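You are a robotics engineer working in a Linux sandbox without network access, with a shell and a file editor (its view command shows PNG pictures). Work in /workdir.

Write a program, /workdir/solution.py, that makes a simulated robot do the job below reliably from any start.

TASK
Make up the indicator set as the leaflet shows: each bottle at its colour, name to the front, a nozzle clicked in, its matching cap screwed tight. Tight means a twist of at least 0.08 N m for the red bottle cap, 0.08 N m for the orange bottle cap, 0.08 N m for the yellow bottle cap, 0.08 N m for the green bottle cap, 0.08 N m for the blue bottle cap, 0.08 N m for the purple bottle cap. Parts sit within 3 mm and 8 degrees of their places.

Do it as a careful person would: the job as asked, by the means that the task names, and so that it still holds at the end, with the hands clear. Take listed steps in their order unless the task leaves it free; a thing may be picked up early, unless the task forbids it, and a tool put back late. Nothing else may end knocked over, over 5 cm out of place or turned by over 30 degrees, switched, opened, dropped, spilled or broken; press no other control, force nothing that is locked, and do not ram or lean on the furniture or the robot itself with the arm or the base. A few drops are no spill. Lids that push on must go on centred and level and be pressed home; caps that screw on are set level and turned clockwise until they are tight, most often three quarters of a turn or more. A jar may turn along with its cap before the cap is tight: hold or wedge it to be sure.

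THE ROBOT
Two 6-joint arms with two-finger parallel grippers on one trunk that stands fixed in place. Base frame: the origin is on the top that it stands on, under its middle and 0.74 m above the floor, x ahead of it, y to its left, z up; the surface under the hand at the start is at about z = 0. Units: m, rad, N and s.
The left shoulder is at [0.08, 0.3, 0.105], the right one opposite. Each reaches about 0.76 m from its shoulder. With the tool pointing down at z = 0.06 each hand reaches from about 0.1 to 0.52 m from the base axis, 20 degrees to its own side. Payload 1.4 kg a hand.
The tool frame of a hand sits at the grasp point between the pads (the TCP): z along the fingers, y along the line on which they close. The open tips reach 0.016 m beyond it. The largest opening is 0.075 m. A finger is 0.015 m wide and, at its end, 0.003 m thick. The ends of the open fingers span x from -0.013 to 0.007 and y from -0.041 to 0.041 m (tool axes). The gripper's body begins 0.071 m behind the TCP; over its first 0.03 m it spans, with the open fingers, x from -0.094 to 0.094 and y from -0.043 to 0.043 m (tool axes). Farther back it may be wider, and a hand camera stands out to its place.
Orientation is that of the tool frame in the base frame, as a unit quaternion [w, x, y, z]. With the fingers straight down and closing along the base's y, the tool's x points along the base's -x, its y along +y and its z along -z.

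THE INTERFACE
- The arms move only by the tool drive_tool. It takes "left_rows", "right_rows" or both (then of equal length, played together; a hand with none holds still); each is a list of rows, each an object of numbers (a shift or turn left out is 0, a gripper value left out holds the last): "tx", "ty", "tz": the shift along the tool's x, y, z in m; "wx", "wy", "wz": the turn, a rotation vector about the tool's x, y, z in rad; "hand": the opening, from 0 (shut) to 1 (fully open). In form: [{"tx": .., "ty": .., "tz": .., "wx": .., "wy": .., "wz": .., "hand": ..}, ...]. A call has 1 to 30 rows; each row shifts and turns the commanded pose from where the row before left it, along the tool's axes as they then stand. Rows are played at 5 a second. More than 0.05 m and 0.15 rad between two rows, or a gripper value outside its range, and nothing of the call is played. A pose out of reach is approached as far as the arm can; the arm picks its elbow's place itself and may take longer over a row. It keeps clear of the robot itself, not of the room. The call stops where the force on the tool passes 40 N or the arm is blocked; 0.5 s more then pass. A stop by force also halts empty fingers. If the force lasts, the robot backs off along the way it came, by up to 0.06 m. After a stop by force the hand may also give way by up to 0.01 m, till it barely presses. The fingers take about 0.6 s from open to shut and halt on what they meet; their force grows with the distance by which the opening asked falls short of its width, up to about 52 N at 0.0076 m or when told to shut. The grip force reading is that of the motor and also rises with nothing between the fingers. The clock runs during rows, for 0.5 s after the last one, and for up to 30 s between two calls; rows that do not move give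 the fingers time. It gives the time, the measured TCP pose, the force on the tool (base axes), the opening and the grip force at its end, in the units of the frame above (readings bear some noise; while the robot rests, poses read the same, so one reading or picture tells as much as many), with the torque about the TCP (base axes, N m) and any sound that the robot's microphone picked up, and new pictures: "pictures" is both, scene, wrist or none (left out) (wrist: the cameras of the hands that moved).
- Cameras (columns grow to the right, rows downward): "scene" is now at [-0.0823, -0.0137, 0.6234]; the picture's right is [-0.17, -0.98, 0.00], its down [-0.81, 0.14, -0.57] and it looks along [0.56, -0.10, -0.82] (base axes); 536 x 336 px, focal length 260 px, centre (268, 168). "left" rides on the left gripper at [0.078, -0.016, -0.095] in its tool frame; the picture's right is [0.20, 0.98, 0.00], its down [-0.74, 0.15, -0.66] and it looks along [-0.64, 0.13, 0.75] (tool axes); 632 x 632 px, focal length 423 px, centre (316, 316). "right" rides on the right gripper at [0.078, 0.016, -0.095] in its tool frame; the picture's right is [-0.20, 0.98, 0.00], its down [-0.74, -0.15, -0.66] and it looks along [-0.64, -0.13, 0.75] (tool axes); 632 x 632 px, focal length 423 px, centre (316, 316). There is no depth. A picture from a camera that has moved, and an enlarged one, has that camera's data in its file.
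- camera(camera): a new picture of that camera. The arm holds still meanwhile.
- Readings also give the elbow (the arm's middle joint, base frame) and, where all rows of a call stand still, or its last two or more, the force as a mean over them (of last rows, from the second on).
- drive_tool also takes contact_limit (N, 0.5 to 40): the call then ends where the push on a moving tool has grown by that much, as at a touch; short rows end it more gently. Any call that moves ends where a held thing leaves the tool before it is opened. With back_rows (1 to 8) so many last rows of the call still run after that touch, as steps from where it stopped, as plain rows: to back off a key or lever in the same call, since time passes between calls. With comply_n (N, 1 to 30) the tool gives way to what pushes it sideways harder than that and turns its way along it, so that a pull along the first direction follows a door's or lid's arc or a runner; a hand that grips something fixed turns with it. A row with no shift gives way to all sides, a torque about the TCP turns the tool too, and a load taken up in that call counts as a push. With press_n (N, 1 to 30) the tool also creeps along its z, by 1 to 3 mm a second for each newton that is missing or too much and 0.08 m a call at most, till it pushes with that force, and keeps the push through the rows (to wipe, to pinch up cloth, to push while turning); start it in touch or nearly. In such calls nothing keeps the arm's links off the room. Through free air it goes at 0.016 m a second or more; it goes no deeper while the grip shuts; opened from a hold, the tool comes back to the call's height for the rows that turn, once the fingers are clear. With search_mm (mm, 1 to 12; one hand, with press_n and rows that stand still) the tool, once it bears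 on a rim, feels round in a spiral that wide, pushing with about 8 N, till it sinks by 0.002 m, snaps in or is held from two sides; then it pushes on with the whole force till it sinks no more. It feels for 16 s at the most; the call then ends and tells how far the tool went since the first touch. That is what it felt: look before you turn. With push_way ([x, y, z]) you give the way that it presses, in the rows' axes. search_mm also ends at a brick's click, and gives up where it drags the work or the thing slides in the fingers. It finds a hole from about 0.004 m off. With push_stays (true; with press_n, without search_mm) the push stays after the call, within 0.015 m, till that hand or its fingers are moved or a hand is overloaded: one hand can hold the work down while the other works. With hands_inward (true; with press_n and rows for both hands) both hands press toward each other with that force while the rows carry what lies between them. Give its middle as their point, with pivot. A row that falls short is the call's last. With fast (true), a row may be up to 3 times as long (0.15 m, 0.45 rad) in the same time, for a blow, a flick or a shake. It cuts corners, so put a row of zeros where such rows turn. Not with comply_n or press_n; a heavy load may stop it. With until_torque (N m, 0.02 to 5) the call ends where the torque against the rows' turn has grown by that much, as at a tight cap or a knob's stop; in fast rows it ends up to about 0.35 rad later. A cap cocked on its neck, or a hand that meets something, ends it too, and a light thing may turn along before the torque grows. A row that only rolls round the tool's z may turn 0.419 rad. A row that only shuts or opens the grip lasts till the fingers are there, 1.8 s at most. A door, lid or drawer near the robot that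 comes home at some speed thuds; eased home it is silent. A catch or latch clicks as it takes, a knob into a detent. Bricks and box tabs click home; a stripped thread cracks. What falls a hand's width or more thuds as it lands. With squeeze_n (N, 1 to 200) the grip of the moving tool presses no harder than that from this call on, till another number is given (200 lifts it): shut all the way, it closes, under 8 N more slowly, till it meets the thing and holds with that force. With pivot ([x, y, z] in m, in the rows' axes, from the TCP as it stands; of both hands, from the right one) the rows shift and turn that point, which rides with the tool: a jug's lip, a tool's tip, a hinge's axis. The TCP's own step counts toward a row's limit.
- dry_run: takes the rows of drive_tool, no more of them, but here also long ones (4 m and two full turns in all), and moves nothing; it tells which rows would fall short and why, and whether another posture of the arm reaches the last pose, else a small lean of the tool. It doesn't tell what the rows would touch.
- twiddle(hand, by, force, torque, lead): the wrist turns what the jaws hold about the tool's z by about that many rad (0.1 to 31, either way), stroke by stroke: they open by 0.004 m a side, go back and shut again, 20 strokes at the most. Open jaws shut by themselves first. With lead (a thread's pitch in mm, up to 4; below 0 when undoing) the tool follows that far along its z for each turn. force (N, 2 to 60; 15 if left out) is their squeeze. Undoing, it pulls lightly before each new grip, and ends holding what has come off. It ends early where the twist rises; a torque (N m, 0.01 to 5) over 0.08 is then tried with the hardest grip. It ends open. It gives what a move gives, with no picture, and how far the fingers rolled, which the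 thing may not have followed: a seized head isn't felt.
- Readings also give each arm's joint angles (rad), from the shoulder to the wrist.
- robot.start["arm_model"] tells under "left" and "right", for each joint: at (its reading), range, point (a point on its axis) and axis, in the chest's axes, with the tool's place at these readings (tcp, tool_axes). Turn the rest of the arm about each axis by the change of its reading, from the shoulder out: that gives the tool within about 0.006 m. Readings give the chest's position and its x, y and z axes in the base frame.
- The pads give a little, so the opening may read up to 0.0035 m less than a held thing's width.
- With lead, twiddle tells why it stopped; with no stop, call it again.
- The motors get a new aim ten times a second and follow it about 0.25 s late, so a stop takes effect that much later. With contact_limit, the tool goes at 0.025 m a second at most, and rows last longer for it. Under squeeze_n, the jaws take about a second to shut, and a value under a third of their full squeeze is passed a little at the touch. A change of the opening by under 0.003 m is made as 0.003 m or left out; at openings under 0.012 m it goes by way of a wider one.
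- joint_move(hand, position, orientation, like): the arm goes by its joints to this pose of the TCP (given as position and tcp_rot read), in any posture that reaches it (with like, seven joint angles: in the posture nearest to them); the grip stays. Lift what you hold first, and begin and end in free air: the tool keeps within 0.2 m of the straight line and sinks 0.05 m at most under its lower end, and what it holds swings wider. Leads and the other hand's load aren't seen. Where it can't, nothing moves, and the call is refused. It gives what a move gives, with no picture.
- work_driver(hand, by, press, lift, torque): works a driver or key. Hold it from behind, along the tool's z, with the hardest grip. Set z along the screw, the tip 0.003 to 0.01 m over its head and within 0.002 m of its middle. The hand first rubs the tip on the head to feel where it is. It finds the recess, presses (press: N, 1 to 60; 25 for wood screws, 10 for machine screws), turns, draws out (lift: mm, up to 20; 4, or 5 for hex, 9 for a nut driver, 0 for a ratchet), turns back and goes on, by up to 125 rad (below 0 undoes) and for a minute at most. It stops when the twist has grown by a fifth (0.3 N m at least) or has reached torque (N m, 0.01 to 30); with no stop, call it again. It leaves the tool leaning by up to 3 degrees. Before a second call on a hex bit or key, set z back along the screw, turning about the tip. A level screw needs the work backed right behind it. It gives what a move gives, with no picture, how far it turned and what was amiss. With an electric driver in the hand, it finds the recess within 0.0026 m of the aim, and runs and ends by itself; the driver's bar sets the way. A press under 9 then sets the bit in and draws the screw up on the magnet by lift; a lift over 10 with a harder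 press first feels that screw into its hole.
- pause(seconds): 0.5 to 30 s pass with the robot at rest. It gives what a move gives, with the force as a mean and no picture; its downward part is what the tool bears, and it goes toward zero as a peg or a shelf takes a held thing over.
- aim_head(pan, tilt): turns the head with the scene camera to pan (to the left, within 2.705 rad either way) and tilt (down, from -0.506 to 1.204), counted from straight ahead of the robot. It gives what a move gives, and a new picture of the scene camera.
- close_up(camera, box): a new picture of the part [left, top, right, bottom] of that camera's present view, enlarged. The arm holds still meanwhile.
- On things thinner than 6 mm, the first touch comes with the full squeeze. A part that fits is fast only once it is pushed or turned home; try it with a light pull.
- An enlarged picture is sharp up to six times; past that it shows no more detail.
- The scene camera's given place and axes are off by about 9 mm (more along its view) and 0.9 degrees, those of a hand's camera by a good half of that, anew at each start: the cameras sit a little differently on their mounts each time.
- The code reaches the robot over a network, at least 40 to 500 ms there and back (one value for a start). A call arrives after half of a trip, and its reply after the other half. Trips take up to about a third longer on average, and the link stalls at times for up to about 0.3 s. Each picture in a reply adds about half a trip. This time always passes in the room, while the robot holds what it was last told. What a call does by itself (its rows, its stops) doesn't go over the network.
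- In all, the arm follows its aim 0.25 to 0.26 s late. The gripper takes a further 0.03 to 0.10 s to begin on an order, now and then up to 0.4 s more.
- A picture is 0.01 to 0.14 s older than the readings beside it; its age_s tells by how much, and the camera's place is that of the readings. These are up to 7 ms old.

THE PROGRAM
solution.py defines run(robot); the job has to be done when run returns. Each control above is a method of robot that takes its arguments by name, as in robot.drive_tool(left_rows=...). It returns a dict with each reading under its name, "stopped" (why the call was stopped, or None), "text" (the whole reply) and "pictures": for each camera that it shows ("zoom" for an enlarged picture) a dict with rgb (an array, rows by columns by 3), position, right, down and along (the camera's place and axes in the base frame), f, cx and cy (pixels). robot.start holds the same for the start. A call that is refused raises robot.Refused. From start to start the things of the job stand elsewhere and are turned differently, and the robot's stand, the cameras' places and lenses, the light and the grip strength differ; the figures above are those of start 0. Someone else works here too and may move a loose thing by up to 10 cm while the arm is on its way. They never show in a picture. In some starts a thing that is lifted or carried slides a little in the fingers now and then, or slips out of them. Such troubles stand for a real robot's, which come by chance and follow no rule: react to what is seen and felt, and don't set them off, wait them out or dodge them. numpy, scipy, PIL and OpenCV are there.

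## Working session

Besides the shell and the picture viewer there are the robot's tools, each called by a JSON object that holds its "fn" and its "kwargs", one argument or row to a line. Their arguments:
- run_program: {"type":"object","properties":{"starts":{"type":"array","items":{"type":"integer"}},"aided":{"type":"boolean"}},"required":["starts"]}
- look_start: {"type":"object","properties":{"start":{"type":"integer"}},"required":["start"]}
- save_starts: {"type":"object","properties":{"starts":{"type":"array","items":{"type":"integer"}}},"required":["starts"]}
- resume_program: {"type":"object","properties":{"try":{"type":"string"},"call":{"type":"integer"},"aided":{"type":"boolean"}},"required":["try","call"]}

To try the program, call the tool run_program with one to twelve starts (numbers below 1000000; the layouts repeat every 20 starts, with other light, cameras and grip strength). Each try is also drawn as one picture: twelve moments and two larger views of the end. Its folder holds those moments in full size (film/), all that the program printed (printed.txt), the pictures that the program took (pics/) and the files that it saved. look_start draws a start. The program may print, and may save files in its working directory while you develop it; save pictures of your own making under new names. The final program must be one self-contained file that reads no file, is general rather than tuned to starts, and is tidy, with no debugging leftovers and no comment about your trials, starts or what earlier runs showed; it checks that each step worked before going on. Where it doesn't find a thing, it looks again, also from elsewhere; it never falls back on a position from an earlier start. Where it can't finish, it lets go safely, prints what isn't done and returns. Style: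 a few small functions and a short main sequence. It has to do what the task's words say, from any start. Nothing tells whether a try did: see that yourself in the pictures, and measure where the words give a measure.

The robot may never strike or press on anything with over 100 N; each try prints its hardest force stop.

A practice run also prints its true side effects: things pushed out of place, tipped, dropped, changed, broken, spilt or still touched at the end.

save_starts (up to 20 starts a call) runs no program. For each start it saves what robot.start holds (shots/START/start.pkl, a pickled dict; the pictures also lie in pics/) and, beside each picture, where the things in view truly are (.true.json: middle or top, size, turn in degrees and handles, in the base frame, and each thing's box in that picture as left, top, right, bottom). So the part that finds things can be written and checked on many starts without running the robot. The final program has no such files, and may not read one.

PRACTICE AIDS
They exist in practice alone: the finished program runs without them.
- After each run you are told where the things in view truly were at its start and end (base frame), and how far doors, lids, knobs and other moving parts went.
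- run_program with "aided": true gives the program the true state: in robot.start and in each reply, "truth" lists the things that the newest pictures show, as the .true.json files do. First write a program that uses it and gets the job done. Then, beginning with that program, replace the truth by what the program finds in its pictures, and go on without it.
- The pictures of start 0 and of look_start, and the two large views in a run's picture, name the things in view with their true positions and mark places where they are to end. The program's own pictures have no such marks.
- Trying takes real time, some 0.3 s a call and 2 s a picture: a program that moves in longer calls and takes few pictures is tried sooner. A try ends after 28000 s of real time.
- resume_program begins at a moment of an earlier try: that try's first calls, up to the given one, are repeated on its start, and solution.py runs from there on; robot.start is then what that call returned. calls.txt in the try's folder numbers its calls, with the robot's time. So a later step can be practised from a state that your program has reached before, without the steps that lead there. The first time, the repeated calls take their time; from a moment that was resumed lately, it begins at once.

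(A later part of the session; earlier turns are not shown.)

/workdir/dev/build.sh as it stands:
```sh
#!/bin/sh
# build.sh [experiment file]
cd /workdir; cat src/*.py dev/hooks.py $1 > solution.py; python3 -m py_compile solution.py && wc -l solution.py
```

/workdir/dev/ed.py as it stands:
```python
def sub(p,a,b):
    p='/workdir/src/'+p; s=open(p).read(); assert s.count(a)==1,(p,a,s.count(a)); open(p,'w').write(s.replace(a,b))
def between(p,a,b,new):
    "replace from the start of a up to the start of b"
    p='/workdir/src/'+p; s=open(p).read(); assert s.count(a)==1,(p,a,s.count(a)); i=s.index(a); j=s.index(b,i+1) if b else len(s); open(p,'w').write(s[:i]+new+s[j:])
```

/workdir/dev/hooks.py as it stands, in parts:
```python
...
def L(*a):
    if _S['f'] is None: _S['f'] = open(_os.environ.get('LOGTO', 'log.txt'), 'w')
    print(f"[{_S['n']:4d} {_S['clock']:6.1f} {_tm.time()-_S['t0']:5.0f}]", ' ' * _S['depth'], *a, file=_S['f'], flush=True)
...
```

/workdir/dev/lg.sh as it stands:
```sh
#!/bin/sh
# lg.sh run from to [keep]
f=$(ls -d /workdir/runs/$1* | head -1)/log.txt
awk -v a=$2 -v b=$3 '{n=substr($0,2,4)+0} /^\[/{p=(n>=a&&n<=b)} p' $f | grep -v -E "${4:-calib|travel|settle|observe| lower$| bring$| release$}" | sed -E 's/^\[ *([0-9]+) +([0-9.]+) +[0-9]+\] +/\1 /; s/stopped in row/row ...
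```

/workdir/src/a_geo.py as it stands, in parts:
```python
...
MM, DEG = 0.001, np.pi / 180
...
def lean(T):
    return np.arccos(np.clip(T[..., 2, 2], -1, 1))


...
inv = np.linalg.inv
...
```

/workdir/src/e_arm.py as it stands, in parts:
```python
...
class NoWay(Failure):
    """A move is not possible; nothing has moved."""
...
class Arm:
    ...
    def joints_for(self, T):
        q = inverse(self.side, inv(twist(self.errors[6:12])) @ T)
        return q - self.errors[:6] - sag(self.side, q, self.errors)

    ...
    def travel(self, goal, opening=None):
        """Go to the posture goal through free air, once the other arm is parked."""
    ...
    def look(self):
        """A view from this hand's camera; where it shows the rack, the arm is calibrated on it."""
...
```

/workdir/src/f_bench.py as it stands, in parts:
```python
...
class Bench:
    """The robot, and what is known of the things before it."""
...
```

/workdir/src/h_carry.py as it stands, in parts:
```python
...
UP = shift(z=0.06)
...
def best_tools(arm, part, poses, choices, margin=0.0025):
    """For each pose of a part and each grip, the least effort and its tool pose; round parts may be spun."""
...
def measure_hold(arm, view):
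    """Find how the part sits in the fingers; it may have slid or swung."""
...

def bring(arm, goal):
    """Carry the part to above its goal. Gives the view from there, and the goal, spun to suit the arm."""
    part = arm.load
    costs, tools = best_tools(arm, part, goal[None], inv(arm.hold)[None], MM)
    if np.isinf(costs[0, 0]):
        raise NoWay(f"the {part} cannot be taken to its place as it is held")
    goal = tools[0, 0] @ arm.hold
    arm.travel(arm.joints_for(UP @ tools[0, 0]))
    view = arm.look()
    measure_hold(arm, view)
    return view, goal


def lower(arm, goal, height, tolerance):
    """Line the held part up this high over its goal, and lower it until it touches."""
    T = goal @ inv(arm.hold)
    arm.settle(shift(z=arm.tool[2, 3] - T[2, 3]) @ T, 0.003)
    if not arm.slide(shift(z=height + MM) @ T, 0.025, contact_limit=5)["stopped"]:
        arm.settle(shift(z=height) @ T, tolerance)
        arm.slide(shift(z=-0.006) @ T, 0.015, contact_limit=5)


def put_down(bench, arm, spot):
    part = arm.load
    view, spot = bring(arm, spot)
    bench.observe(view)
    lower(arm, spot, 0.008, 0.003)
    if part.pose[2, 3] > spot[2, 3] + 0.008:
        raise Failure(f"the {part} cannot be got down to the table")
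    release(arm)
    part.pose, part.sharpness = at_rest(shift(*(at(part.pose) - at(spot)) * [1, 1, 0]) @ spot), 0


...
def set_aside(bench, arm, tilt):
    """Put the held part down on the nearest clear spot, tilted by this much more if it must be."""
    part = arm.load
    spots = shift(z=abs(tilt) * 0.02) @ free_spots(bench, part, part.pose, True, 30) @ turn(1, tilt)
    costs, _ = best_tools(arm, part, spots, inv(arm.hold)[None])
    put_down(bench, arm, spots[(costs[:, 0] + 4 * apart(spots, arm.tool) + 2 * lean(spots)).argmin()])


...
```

View /tmp/a.png

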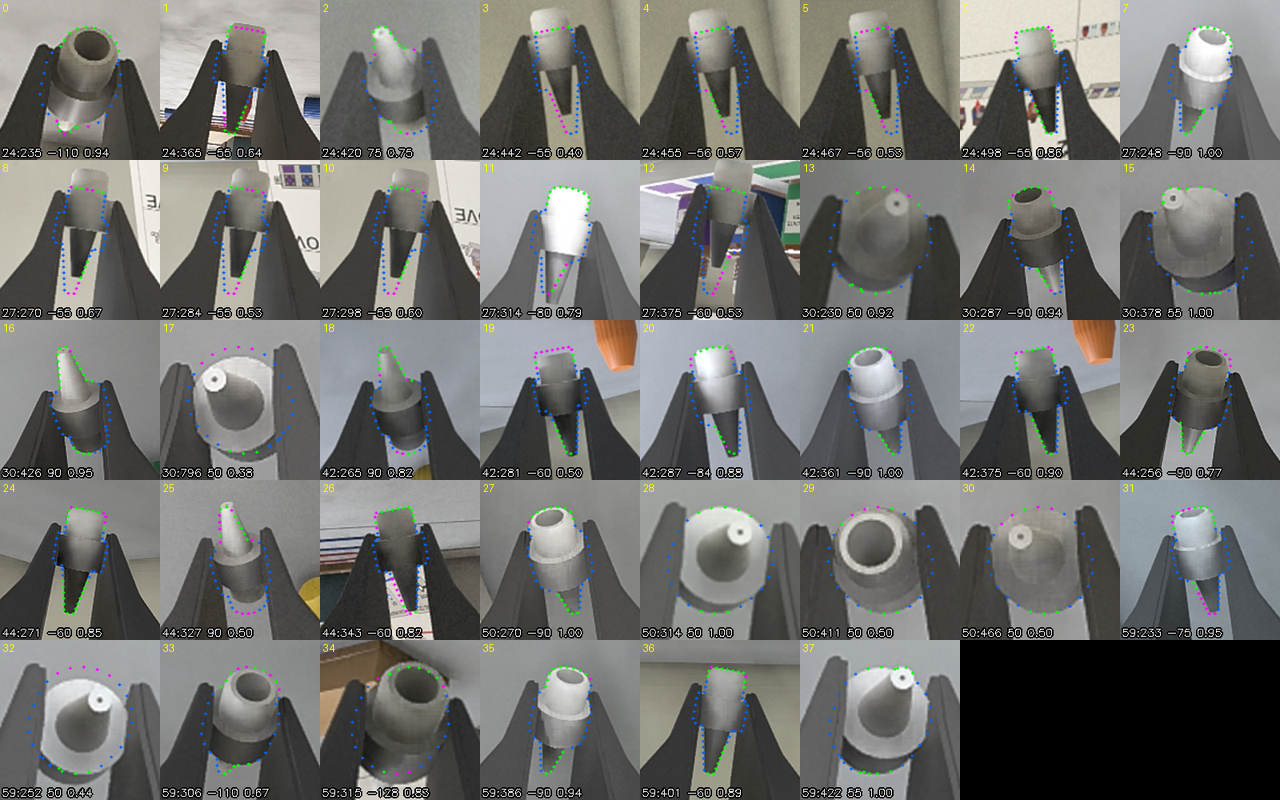

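```bash
cd /workdir && W=200 sh dev/lg.sh 026_start42 397 530 "calib|travel| lower$| bring$| release$|observe|squeeze"; grep -E "stroke|rise .* cap|screw_cap [0-9]" runs/026_start50/log.txt | sed -E 's/^\[ *([0-9]+) +[0-9.]+ +[0-9]+\] +/\1 /; s/np.int64//; s/ \[.*//' | tr '\n' ';'
```

```text
397 SNAP fit_nozzle2
397 screw_cap 0
397 set_in red cap
397 plan red cap (168.8,-449.6,12.5 h-18 l90.0) [0. 0. 0. 0.] right cost 7.09 (181.2,-453.7,21.5 h162 l180.0) spot (130.0,-50.0,12.5 h90 l90.0) cpu 1.4
397 pick red cap
400 settle 0 [-1.5 -0.2 0.6 | -0.2 0.2 1.0] -> [-1.5 -0.2 0.6 | -0.2 0.2 1.0]
401 right {'cl': 4} tool (179.4,-454.3,19.1 h161 l179.6) w41.6 F [0.6, -0.3, 0.2] g 0.0 stop: row 15 TOUCH {}
405 settle 4 [-1.5 -0.8 -5.4 | -0.4 -0.2 0.3] -> [0.7 -0.5 0.3 | -0.0 -0.0 -0.2]
407 put_down
410 hold [-0.7  0.  -0.1  0.   0.6 -0.1] foot [-0.0 0.6 0.2 | -0.6 -0.0 0.1] score 0.77 shown 0.49
410 settle 0 [-0.6 -1.8 0.0 | -0.7 -0.2 0.1] -> [-0.6 -1.8 0.0 | -0.7 -0.2 0.1]
411 right {'cl': 5} tool (129.6,-36.1,28.4 h-90 l179.5) w24.3 F [0.3, 0.3, 0.7] g 26.1 
411 settle 0 [-0.4 1.2 -1.3 | -0.2 0.0 0.1] -> [-0.4 1.2 -1.3 | -0.2 0.0 0.1]
412 right {'cl': 5} tool (129.3,-37.0,24.3 h-90 l179.4) w24.3 F [0.3, 0.6, -0.4] g 25.7 stop: row 5 TOUCH {}
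414 plan red cap (129.3,-49.7,12.5 h90 l90.0) [0. 0. 0. 0.] left cost 5.02 (129.3,-30.9,19.4 h90 l140.0) spot (160.0,240.0,2.0 h-120 l15.0) cpu 2.3
414 pick red cap
421 settle 2 [1.0 2.7 2.6 | -0.5 -0.4 -0.6] -> [-2.2 0.3 -1.0 | 0.2 0.3 -0.1]
422 left {'cl': 4} tool (131.2,-38.1,17.6 h90 l139.5) w40.5 F [0.9, -0.5, 1.1] g 0.0 stop: row 15 TOUCH {}
428 settle 6 [-0.2 -6.3 -3.3 | -0.5 -0.0 -0.0] -> [1.2 0.3 -0.1 | -0.1 0.0 0.2]
430 put_down
434 hold [ 0.1 -0.1  0.5 -0.1 -0.2 -0.1] foot [-0.1 -0.3 -0.4 | 0.2 -0.0 0.0] score 0.65 shown 0.51
434 settle 0 [0.1 1.3 0.0 | 0.7 -0.0 0.0] -> [0.1 1.3 0.0 | 0.7 -0.0 0.0]
435 left {'cl': 5} tool (160.6,242.0,29.3 h-120 l145.1) w23.5 F [-0.1, 0.4, 1.2] g 25.6 
435 settle 0 [-0.5 -0.0 -1.2 | 0.3 -0.1 0.2] -> [-0.5 -0.0 -1.2 | 0.3 -0.1 0.2]
436 left {'cl': 5} tool (160.4,241.3,26.8 h-120 l144.8) w23.5 F [0.0, -0.1, 0.3] g 25.8 stop: row 4 TOUCH {}
438 plan red cap (159.3,239.3,0.0 h-120 l0.0) [0. 0. 0. 0.] left cost 0.52 (159.3,239.3,22.0 h-165 l180.0) spot None cpu 0.1
438 pick red cap
441 settle 0 [-0.1 -2.3 1.0 | 0.1 -0.3 0.2] -> [-0.1 -2.3 1.0 | 0.1 -0.3 0.2]
442 left {'cl': 4} tool (160.5,239.9,18.3 h-165 l179.6) w39.7 F [-0.3, 0.8, 1.9] g 0.1 stop: row 16 TOUCH {}
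444 settle 2 [1.2 -0.5 -5.9 | 0.2 -0.4 -0.4] -> [0.6 -0.1 0.3 | 0.0 -0.1 -0.1]
448 hold [ 0.4  0.1  0.7 -0.3 -1.   0. ] foot [0.1 0.1 -0.8 | -0.5 -0.9 0.0] score 1.00 shown 0.49
448 feel_in 4
449 settle 1 [3.1 1.5 0.0 | -0.9 -1.1 0.9] -> [0.6 0.5 0.1 | -0.2 -0.5 0.0]
450 left {'cl': 5} tool (270.6,78.6,112.4 h135 l178.7) w24.0 F [0.9, -1.3, 0.1] g 25.7 
453 settle 3 [-1.0 -0.9 2.7 | 0.4 -0.0 -0.3] -> [0.1 0.1 0.0 | -0.1 0.1 0.0]
454 left {'cl': 5} tool (271.9,79.3,99.0 h135 l179.2) w24.0 F [0.8, -0.4, -0.6] g 26.0 stop: row 6 TOUCH {}
456 take_hold red cap
459 settle 1 [-0.0 -3.3 0.3 | 0.2 0.4 -0.5] -> [-1.2 -1.5 -0.2 | 0.1 0.2 0.1]
460 left {'cl': 8} tool (272.1,81.4,95.4 h-112 l179.6) w40.2 F [0.1, -0.7, -0.1] g 0.1 
463 settle 3 [1.1 1.2 2.4 | -0.3 -0.3 0.1] -> [-0.2 0.2 -1.1 | 0.0 -0.0 0.2]
465 left {'until_torque': 0.2, 'press_n': 3} tool (270.5,79.4,90.0 h23 l179.7) w23.8 F [-0.7, -1.3, 2.6] g 26.0 
465 stroke 31 (np.int64(30), False) [-0.5 -0.8 -3.0 | -0.1 0.2 0.5]
469 settle 2 [0.3 -2.4 -3.3 | 0.4 0.1 -8.3] -> [0.0 0.3 -0.8 | 0.1 0.2 -0.1]
471 left {'until_torque': 0.2, 'press_n': 3} tool (270.4,80.4,91.5 h23 l179.5) w24.0 F [-0.3, -1.4, 3.8] g 25.9 
471 stroke 31 (np.int64(30), False) [-0.7 0.2 -1.5 | -0.5 0.1 0.5]
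475 settle 2 [0.5 -0.3 -4.7 | 0.4 -0.2 -8.6] -> [-0.9 -0.1 -0.4 | -0.0 0.1 -0.3]
477 left {'until_torque': 0.2, 'press_n': 3} tool (270.6,80.6,90.7 h23 l179.3) w23.5 F [0.3, -1.4, 3.6] g 27.0 
477 stroke 31 (np.int64(30), False) [-0.5 0.4 -2.3 | -0.7 0.3 0.5]
484 settle 5 [-0.8 -1.1 -5.7 | 0.8 0.4 -8.4] -> [-0.2 0.4 -0.2 | -0.0 0.1 0.3]
486 left {'until_torque': 0.2, 'press_n': 3} tool (271.3,80.1,93.8 h-165 l179.3) w24.0 F [0.3, -0.6, 0.8] g 26.8 stop: row 8 the torque grew by the amount asked; the comm {}
486 stroke 31 (np.int64(7), True) [0.3 -0.1 0.8 | -0.7 -0.1 -0.1]
489 settle 1 [-0.5 -1.0 -0.3 | -0.1 -0.1 -0.4] -> [-0.3 -0.6 -0.4 | -0.0 0.1 -0.2]
491 left {'until_torque': 0.2, 'press_n': 3} tool (270.4,79.3,92.5 h-122 l179.5) w23.8 F [1.1, -1.7, 0.3] g 26.8 stop: row 3 the torque grew by the amount asked; the comm {}
491 stroke 31 (np.int64(1), True) [-0.7 -0.9 -0.5 | -0.5 -0.1 -2.5]
495 SNAP screw_cap0
495 screw_cap 1
495 set_in orange cap
495 plan orange cap (420.2,-385.5,-0.0 h1 l0.0) [0. 0. 0. 0.] right cost 1.66 (418.6,-385.1,21.9 h166 l170.0) spot None cpu 0.1
495 pick orange cap
499 settle 1 [3.0 1.0 0.9 | 0.1 -0.0 1.2] -> [2.1 -0.1 -0.8 | 0.1 -0.0 0.3]
500 right {'cl': 4} tool (416.4,-383.8,19.3 h165 l169.5) w40.2 F [0.7, 0.2, 0.5] g 0.0 stop: row 15 TOUCH {}
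506 settle 6 [2.8 -2.3 -5.1 | -0.0 -0.5 -0.0] -> [0.5 -0.1 1.1 | -0.0 -0.3 0.1]
511 hold [-0.2  0.  -0.2 -0.1 -1.   0. ] foot [0.3 0.5 0.2 | 0.9 -0.4 -0.0] score 0.90 shown 0.44
511 feel_in 4
512 settle 1 [0.0 0.7 0.0 | 1.4 -0.8 -0.4] -> [0.4 -0.2 0.3 | -0.1 -0.1 0.1]
513 right {'cl': 5} tool (271.0,21.8,106.5 h-119 l171.4) w23.8 F [1.5, 1.9, 0.7] g 26.9 
515 settle 2 [0.1 0.6 -1.7 | -0.4 0.3 0.2] -> [-0.0 0.2 0.7 | 0.2 -0.2 -0.1]
516 right {'cl': 5} tool (269.9,20.4,99.5 h-120 l170.6) w23.8 F [0.1, 0.4, 0.1] g 27.1 stop: row 7 TOUCH {}
518 take_hold orange cap
521 settle 0 [-0.3 0.1 -0.4 | 0.0 0.1 -0.3] -> [-0.3 0.1 -0.4 | 0.0 0.1 -0.3]
522 left {'cl': 8} tool (271.8,22.1,94.7 h-119 l179.9) w40.8 F [0.7, -0.3, 0.1] g 0.1 
523 settle 1 [0.4 -0.1 1.7 | -0.0 0.1 0.3] -> [0.5 -0.2 0.4 | -0.0 0.1 0.3]
525 left {'until_torque': 0.2, 'press_n': 3} tool (270.0,21.4,91.5 h16 l179.5) w23.5 F [1.1, -1.3, 3.9] g 26.0 
525 stroke 31 (np.int64(30), False) [-1.4 -0.8 -1.5 | -0.4 -0.3 0.2]
529 settle 2 [-0.9 -1.6 -4.8 | 0.4 0.3 -7.8] -> [-0.2 0.2 -0.6 | 0.2 0.0 -0.2]
487 screw_cap 0;512 stroke 31 ((30), False);518 stroke 31 ((30), False);523 stroke 31 ((30), False);530 stroke 31 ((7), True);535 stroke 31 ((0), True);539 screw_cap 1;580 stroke 31 ((30), False);586 stroke 31 ((30), False);592 stroke 31 ((30), False);598 stroke 31 ((7), True);604 stroke 31 ((1), True);608 screw_cap 2;645 stroke 31 ((30), False);651 stroke 31 ((30), False);656 stroke 31 ((30), False);662 stroke 31 ((7), True);666 stroke 31 ((1), True);670 screw_cap 3;714 stroke 31 ((30), False);720 stroke 31 ((30), False);726 stroke 31 ((30), False);731 stroke 31 ((7), True);738 stroke 31 ((0), True);742 screw_cap 4;795 stroke 28 ((27), False);800 stroke 28 ((27), False);805 stroke 28 ((27), False);810 stroke 28 ((15), True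);820 stroke 28 ((0), True);824 screw_cap 5;850 stroke 27 ((26), False);855 stroke 27 ((26), False);862 stroke 27 ((26), False);868 stroke 27 ((20), True);873 stroke 27 ((0), True);
```

```bash
cd /workdir && grep -h -o "'heard': '[a-z ,]*'" runs/02*/log.txt runs/018*/log.txt runs/019*/log.txt | sort | uniq -c; grep -E "slipped|thud|leaves|left the" runs/0[12]*/log.txt | cut -c1-260 | head -20; echo; for r in runs/018* runs/019* runs/02*; do echo -n "$r: "; grep -E " hold \[" $r/log.txt | sed -E 's/^\[ *([0-9]+).*hold \[([^]]*)\].*score ([0-9.]+).*/\1 \2 \3/' | awk '{d=sqrt($2*$2+$4*$4); if (d>3 || $6>6 || $6<-6) printf "%s(%.0f,%.0f,%.0fdeg,%s) ", $1,$2,$4,$6,$8} END{print NR}'; done
```

```text
     64 'heard': 'snap'
runs/018_start21/log.txt:[ 308  522.7   650]     call drive_tool right {} tool (371.7,-235.9,113.1 h104 l159.8) w0.0 F [2.1, -0.1, 1.2] g 0.0 stop: stopped in row 7 (right hand): the held thing left the tool; the commanded  {}
runs/018_start21/log.txt:[ 308  522.7   650]     FAIL bring the nozzle has slipped out of the fingers
runs/018_start21/log.txt:[ 308  522.7   650]    FAIL set_in the nozzle has slipped out of the fingers
runs/018_start21/log.txt:[ 308  522.7   650]   FAIL fit_nozzle the nozzle has slipped out of the fingers
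runs/018_start21/log.txt:[ 436  764.6   856]     call drive_tool right {} tool (285.7,28.0,153.0 h-121 l169.8) w0.0 F [-1.4, -1.1, -0.6] g 29.2 stop: stopped in row 10 (right hand): the held thing left the tool; the commanded {}
runs/018_start21/log.txt:[ 436  764.6   856]     FAIL bring the orange cap has slipped out of the fingers
runs/018_start21/log.txt:[ 436  764.6   856]    FAIL set_in the orange cap has slipped out of the fingers
runs/018_start21/log.txt:[ 436  764.6   856]   FAIL screw_cap the orange cap has slipped out of the fingers

runs/018_start21: 19
runs/018_start25: 15
runs/019_start21: 0
runs/020_start25: 0
runs/021_start25: 0
runs/022_start21: 0
runs/023_start24: 467(7,3,-12deg,0.85) 21
runs/023_start27: 298(-2,3,25deg,0.84) 27
runs/024_start27: 0
runs/025_start22: 353(-3,-1,12deg,0.75) 20
runs/025_start30: 796(-3,2,6deg,0.75) 31
runs/025_start36: 30
runs/025_start39: 13
runs/026_start42: 281(-6,0,24deg,0.71) 27
runs/026_start44: 27
runs/026_start50: 411(-5,2,12deg,0.89) 30
runs/026_start59: 252(-6,10,-6deg,0.67) 306(-3,3,18deg,0.83) 30
```

```bash
cd /workdir && cat > /tmp/e3.py <<'E'
exec(open('/workdir/dev/ed.py').read())
between('h_carry.py','def bring(arm, goal):','def lower(','''def bring(arm, goal):
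    """Carry the part to above its goal. Gives the view from there, and the goal, spun to suit the arm."""
    part = arm.load
    for _ in range(3):
        hold = arm.hold
        costs, tools = best_tools(arm, part, goal[None], inv(hold)[None], MM)
        if np.isinf(costs[0, 0]):
            raise NoWay(f"the {part} cannot be taken to its place as it is held")
        arm.travel(arm.joints_for(UP @ tools[0, 0]))
        view = arm.look()
        if part.kind != "nozzle" or lean(hold) > 145 * DEG:  # held askew, its outline tells too little
            measure_hold(arm, view)
        if lean(inv(hold) @ arm.hold) < 6 * DEG:
            break
    return view, tools[0, 0] @ hold


''')
sub('h_carry.py','def put_down(bench, arm, spot):','def put_down(bench, arm, spot, slack=0.008):')
sub('h_carry.py','spot[2, 3] + 0.008:','spot[2, 3] + slack:')
sub('h_carry.py','2 * lean(spots)).argmin()])','2 * lean(spots)).argmin()], 0.02)')
E
python3 /tmp/e3.py; cat > dev/exp14.py <<'E'


# drops in mid-carry
_D = dict(armed=False, count={}, rng=None)
_bring0 = bring
def bring(arm, goal):
    if _D['rng'] is None: _D['rng'] = np.random.default_rng(int(abs(arm.bench.robot.start['pictures']['scene']['position'][0]) * 1e6))
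    k = arm.load.kind; c = _D['count'][k] = _D['count'].get(k, 0) + 1
    _D['armed'] = c in DROPS[k]
    return _bring0(arm, goal)
_call0 = Bench.call
def _dcall(self, control, **a):
    if _D['armed'] and control == 'drive_tool':
        key = next(k for k in a if 'rows' in k); rows = a[key]
        if len(rows) > 3:
            _D['armed'] = False; k = int(_D['rng'].uniform(0.2, 1) * len(rows))
            rows = rows[:k + 3][:24]; rows[min(k, len(rows) - 1)]['hand'] = 0.65
            a[key] = rows + [{'tx': 0}, {'tx': 0}, {'hand': 0}, {'tx': 0}, {'tx': 0}]
            L('DROP', self.arms[key[0] == 'r'].load, 'row', k)
    return _call0(self, control, **a)
Bench.call = _dcall
DROPS = dict(bottle=(2, 5, 8, 11), nozzle=(2, 5, 9), cap=(2, 5, 8))
E
sh dev/build.sh dev/exp14.py
```

```text
1895 solution.py
```

{"fn": "run_program", "kwargs": {
  "starts": [12,9],
  "aided": true
}}

```text
start 12: the program ran to its end; ended at 2104 s after 1118 calls; force stops 0; side effects: none; picture: runs/027_start12/film.png
truly, at the start (base frame, m): red dropper bottle middle [0.404, 0.21, 0.038], turned -89.0 degrees; orange dropper bottle middle [0.2, 0.198, 0.038], turned 7.0 degrees; yellow dropper bottle middle [0.397, 0.268, 0.038], turned -139.0 degrees; green dropper bottle middle [0.305, 0.368, 0.038], turned -55.0 degrees; blue dropper bottle middle [0.298, 0.155, 0.038], turned 10.0 degrees; purple dropper bottle middle [0.177, 0.281, 0.038], turned -86.0 degrees; dropper nozzle middle [0.396, 0.041, 0.024], turned -107.0 degrees; orange bottle cap middle [0.417, -0.28, 0.02], turned -113.0 degrees; dropper nozzle middle [0.382, -0.002, 0.024], turned -107.0 degrees; yellow bottle cap middle [0.369, -0.226, 0.02], turned -128.0 degrees; dropper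 nozzle middle [0.369, -0.045, 0.024], turned -107.0 degrees; dropper nozzle middle [0.356, -0.088, 0.024], turned -107.0 degrees; blue bottle cap middle [0.268, -0.345, 0.02], turned -89.0 degrees; dropper nozzle middle [0.342, -0.131, 0.024], turned -107.0 degrees; purple bottle cap middle [0.321, -0.364, 0.02], turned -74.0 degrees; leaflet middle [0.556, -0.169, 0.133], turned -91.0 degrees
truly, at the end (base frame, m): red dropper bottle middle [0.23, 0.083, 0.043], turned -91.0 degrees; orange dropper bottle middle [0.23, 0.025, 0.043], turned -89.0 degrees; yellow dropper bottle middle [0.23, -0.033, 0.043], turned -90.0 degrees; green dropper bottle middle [0.23, -0.091, 0.043], turned -90.0 degrees; blue dropper bottle middle [0.23, -0.149, 0.043], turned -88.0 degrees; purple dropper bottle middle [0.23, -0.207, 0.043], turned -89.0 degrees; red bottle cap middle [0.23, 0.083, 0.089], turned -24.0 degrees; orange bottle cap middle [0.23, 0.025, 0.089], turned 89.0 degrees; yellow bottle cap middle [0.23, -0.033, 0.089], turned -158.0 degrees; dropper nozzle middle [0.048, -0.045, 0.007], turned 111.0 degrees; green bottle cap middle [0.273, -0.447, 0.02], turned -128.0 degrees; blue bottle cap middle [0.23, -0.149, 0.089], turned -42.0 degrees; purple bottle cap middle [0.23, -0.207, 0.089], turned 75.0 degrees; leaflet middle [0.556, -0.169, 0.133], turned -91.0 degrees; nozzle block middle [0.34, -0.013, 0.008], turned -106.0 degrees
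Trouble at orange: the orange bottle has slipped out of the fingers.
Trouble at blue: the blue bottle has slipped out of the fingers.
Trouble at orange: the orange bottle has slipped out of the fingers.
Trouble at blue: the blue bottle cannot be got to its place.
Trouble at orange: there is no clear way for the left arm.
Trouble at orange: the nozzle has slipped out of the fingers.
Trouble at green: the nozzle has slipped out of the fingers.
Trouble at orange: the nozzle cannot be gripped where it is.
Trouble at green: the nozzle cannot be gripped where it is.
Trouble at orange: the nozzle has slipped out of the fingers.
Trouble at green: the nozzle cannot be gripped where it is.
Trouble at green: the nozzle cannot be gripped where it is.
Trouble at green: the nozzle cannot be gripped where it is.
Trouble at orange: the orange cap has slipped out of the fingers.
Trouble at purple: the purple cap has slipped out of the fingers.
Trouble at orange: the orange cap lies otherwise than it seemed.
Trouble at orange: the orange cap is not where it was.
Trouble at orange: the orange cap is not where it was.
Trouble at orange: the orange cap is not where it was.
Trouble at green: the nozzle cannot be gripped where it is.
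Trouble at green: the nozzle cannot be gripped where it is.
Trouble at green: the nozzle cannot be gripped where it is.
Trouble at green: the nozzle cannot be gripped where it is.
Trouble at green: the nozzle cannot be gripped where it is.
Trouble at orange: the orange cap is not where it was.
Trouble at orange: the orange cap is not where it was.
Trouble at orange: the orange cap has slipped out of the fingers.
Not done: green nozzle, green cap.
calls 1118 clock 2103.4 real 3282 cpu 255

start 9: the program ran to its end; ended at 3687 s after 1636 calls; force stops 0; side effects: none; picture: runs/027_start9/film.png
truly, at the start (base frame, m): red dropper bottle middle [0.464, 0.23, 0.038], turned -89.0 degrees; orange dropper bottle middle [0.188, 0.157, 0.038], turned -75.0 degrees; yellow dropper bottle middle [0.462, 0.153, 0.038], turned 50.0 degrees; green dropper bottle middle [0.257, 0.184, 0.038], turned 32.0 degrees; blue dropper bottle middle [0.365, 0.149, 0.038], turned -83.0 degrees; purple dropper bottle middle [0.203, 0.097, 0.038], turned -84.0 degrees; red bottle cap middle [0.295, -0.566, 0.013], turned -51.0 degrees; orange bottle cap middle [0.347, -0.322, 0.02], turned -126.0 degrees; yellow bottle cap middle [0.281, -0.381, 0.013], turned -140.0 degrees; green bottle cap middle [0.413, -0.474, 0.02], turned -110.0 degrees; dropper nozzle middle [0.449, -0.145, 0.024], turned -68.0 degrees; purple bottle cap middle [0.376, -0.405, 0.02], turned -90.0 degrees; leaflet middle [0.6, -0.161, 0.133], turned -89.0 degrees; nozzle block middle [0.406, -0.041, 0.008], turned -68.0 degrees
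truly, at the end (base frame, m): red dropper bottle middle [0.28, 0.033, 0.043], turned -90.0 degrees; orange dropper bottle middle [0.276, -0.023, 0.036], turned 0.0 degrees; yellow dropper bottle middle [0.28, -0.083, 0.043], turned -88.0 degrees; green dropper bottle middle [0.28, -0.141, 0.043], turned -89.0 degrees; blue dropper bottle middle [0.28, -0.199, 0.043], turned -88.0 degrees; purple dropper bottle middle [0.28, -0.257, 0.043], turned -88.0 degrees; red bottle cap middle [0.213, -0.38, 0.02], turned 19.0 degrees; dropper nozzle middle [0.28, 0.033, 0.089], turned -76.0 degrees; orange bottle cap middle [0.347, -0.322, 0.02], turned -126.0 degrees; yellow bottle cap middle [0.28, -0.083, 0.089], turned 93.0 degrees; green bottle cap middle [0.28, -0.141, 0.089], turned 45.0 degrees; dropper nozzle middle [0.423, -0.138, 0.024], turned -67.0 degrees; blue bottle cap middle [0.28, -0.199, 0.089], turned -148.0 degrees; purple bottle cap middle [0.28, -0.257, 0.089], turned -47.0 degrees; nozzle block middle [0.399, -0.075, 0.008], turned -69.0 degrees; leaflet middle [0.6, -0.161, 0.133], turned -89.0 degrees
Trouble at orange: the orange bottle has slipped out of the fingers.
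Trouble at blue: the blue bottle has slipped out of the fingers.
Trouble at orange: the orange bottle is not to be found.
Trouble at blue: the blue bottle has slipped out of the fingers.
Trouble at orange: the orange bottle is not to be found.
Trouble at orange: the orange bottle is not to be found.
Trouble at orange: the orange bottle is not to be found.
Trouble at red: the nozzle has slipped out of the fingers.
Trouble at blue: the nozzle has slipped out of the fingers.
Trouble at purple: the nozzle has slipped out of the fingers.
Trouble at blue: the nozzle has slipped out of the fingers.
Trouble at blue: the nozzle has slipped out of the fingers.
Trouble at blue: the nozzle has slipped out of the fingers.
Trouble at blue: the nozzle is not where it was.
Trouble at red: the red cap lies otherwise than it seemed.
Trouble at yellow: the yellow cap has slipped out of the fingers.
Trouble at red: the red cap has slipped out of the fingers.
Trouble at yellow: the yellow cap has slipped out of the fingers.
Trouble at red: the red cap has slipped out of the fingers.
Trouble at red: the red cap is not to be found.
Trouble at red: the red cap is not to be found.
Trouble at orange: the orange bottle is not to be found.
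Trouble at orange: the orange bottle is not to be found.
Trouble at orange: the orange bottle is not to be found.
Trouble at orange: the orange bottle is not to be found.
Trouble at orange: the orange bottle is not to be found.
Trouble at blue: the nozzle has slipped out of the fingers.
Trouble at blue: the nozzle cannot be got down to the table.
Trouble at red: the red cap is not to be found.
Trouble at blue: the fingers have met something on their way to the blue cap.
Trouble at red: the red cap is not to be found.
Trouble at blue: the fingers have met something on their way to the blue cap.
Trouble at red: the red cap is not to be found.
Trouble at blue: the fingers have met something on their way to the blue cap.
Trouble at red: the red cap is not to be found.
Trouble at red: the red cap is not to be found.
Not done: orange bottle, orange nozzle, red cap, orange cap.
calls 1636 clock 3685.4 real 6157 cpu 567
```

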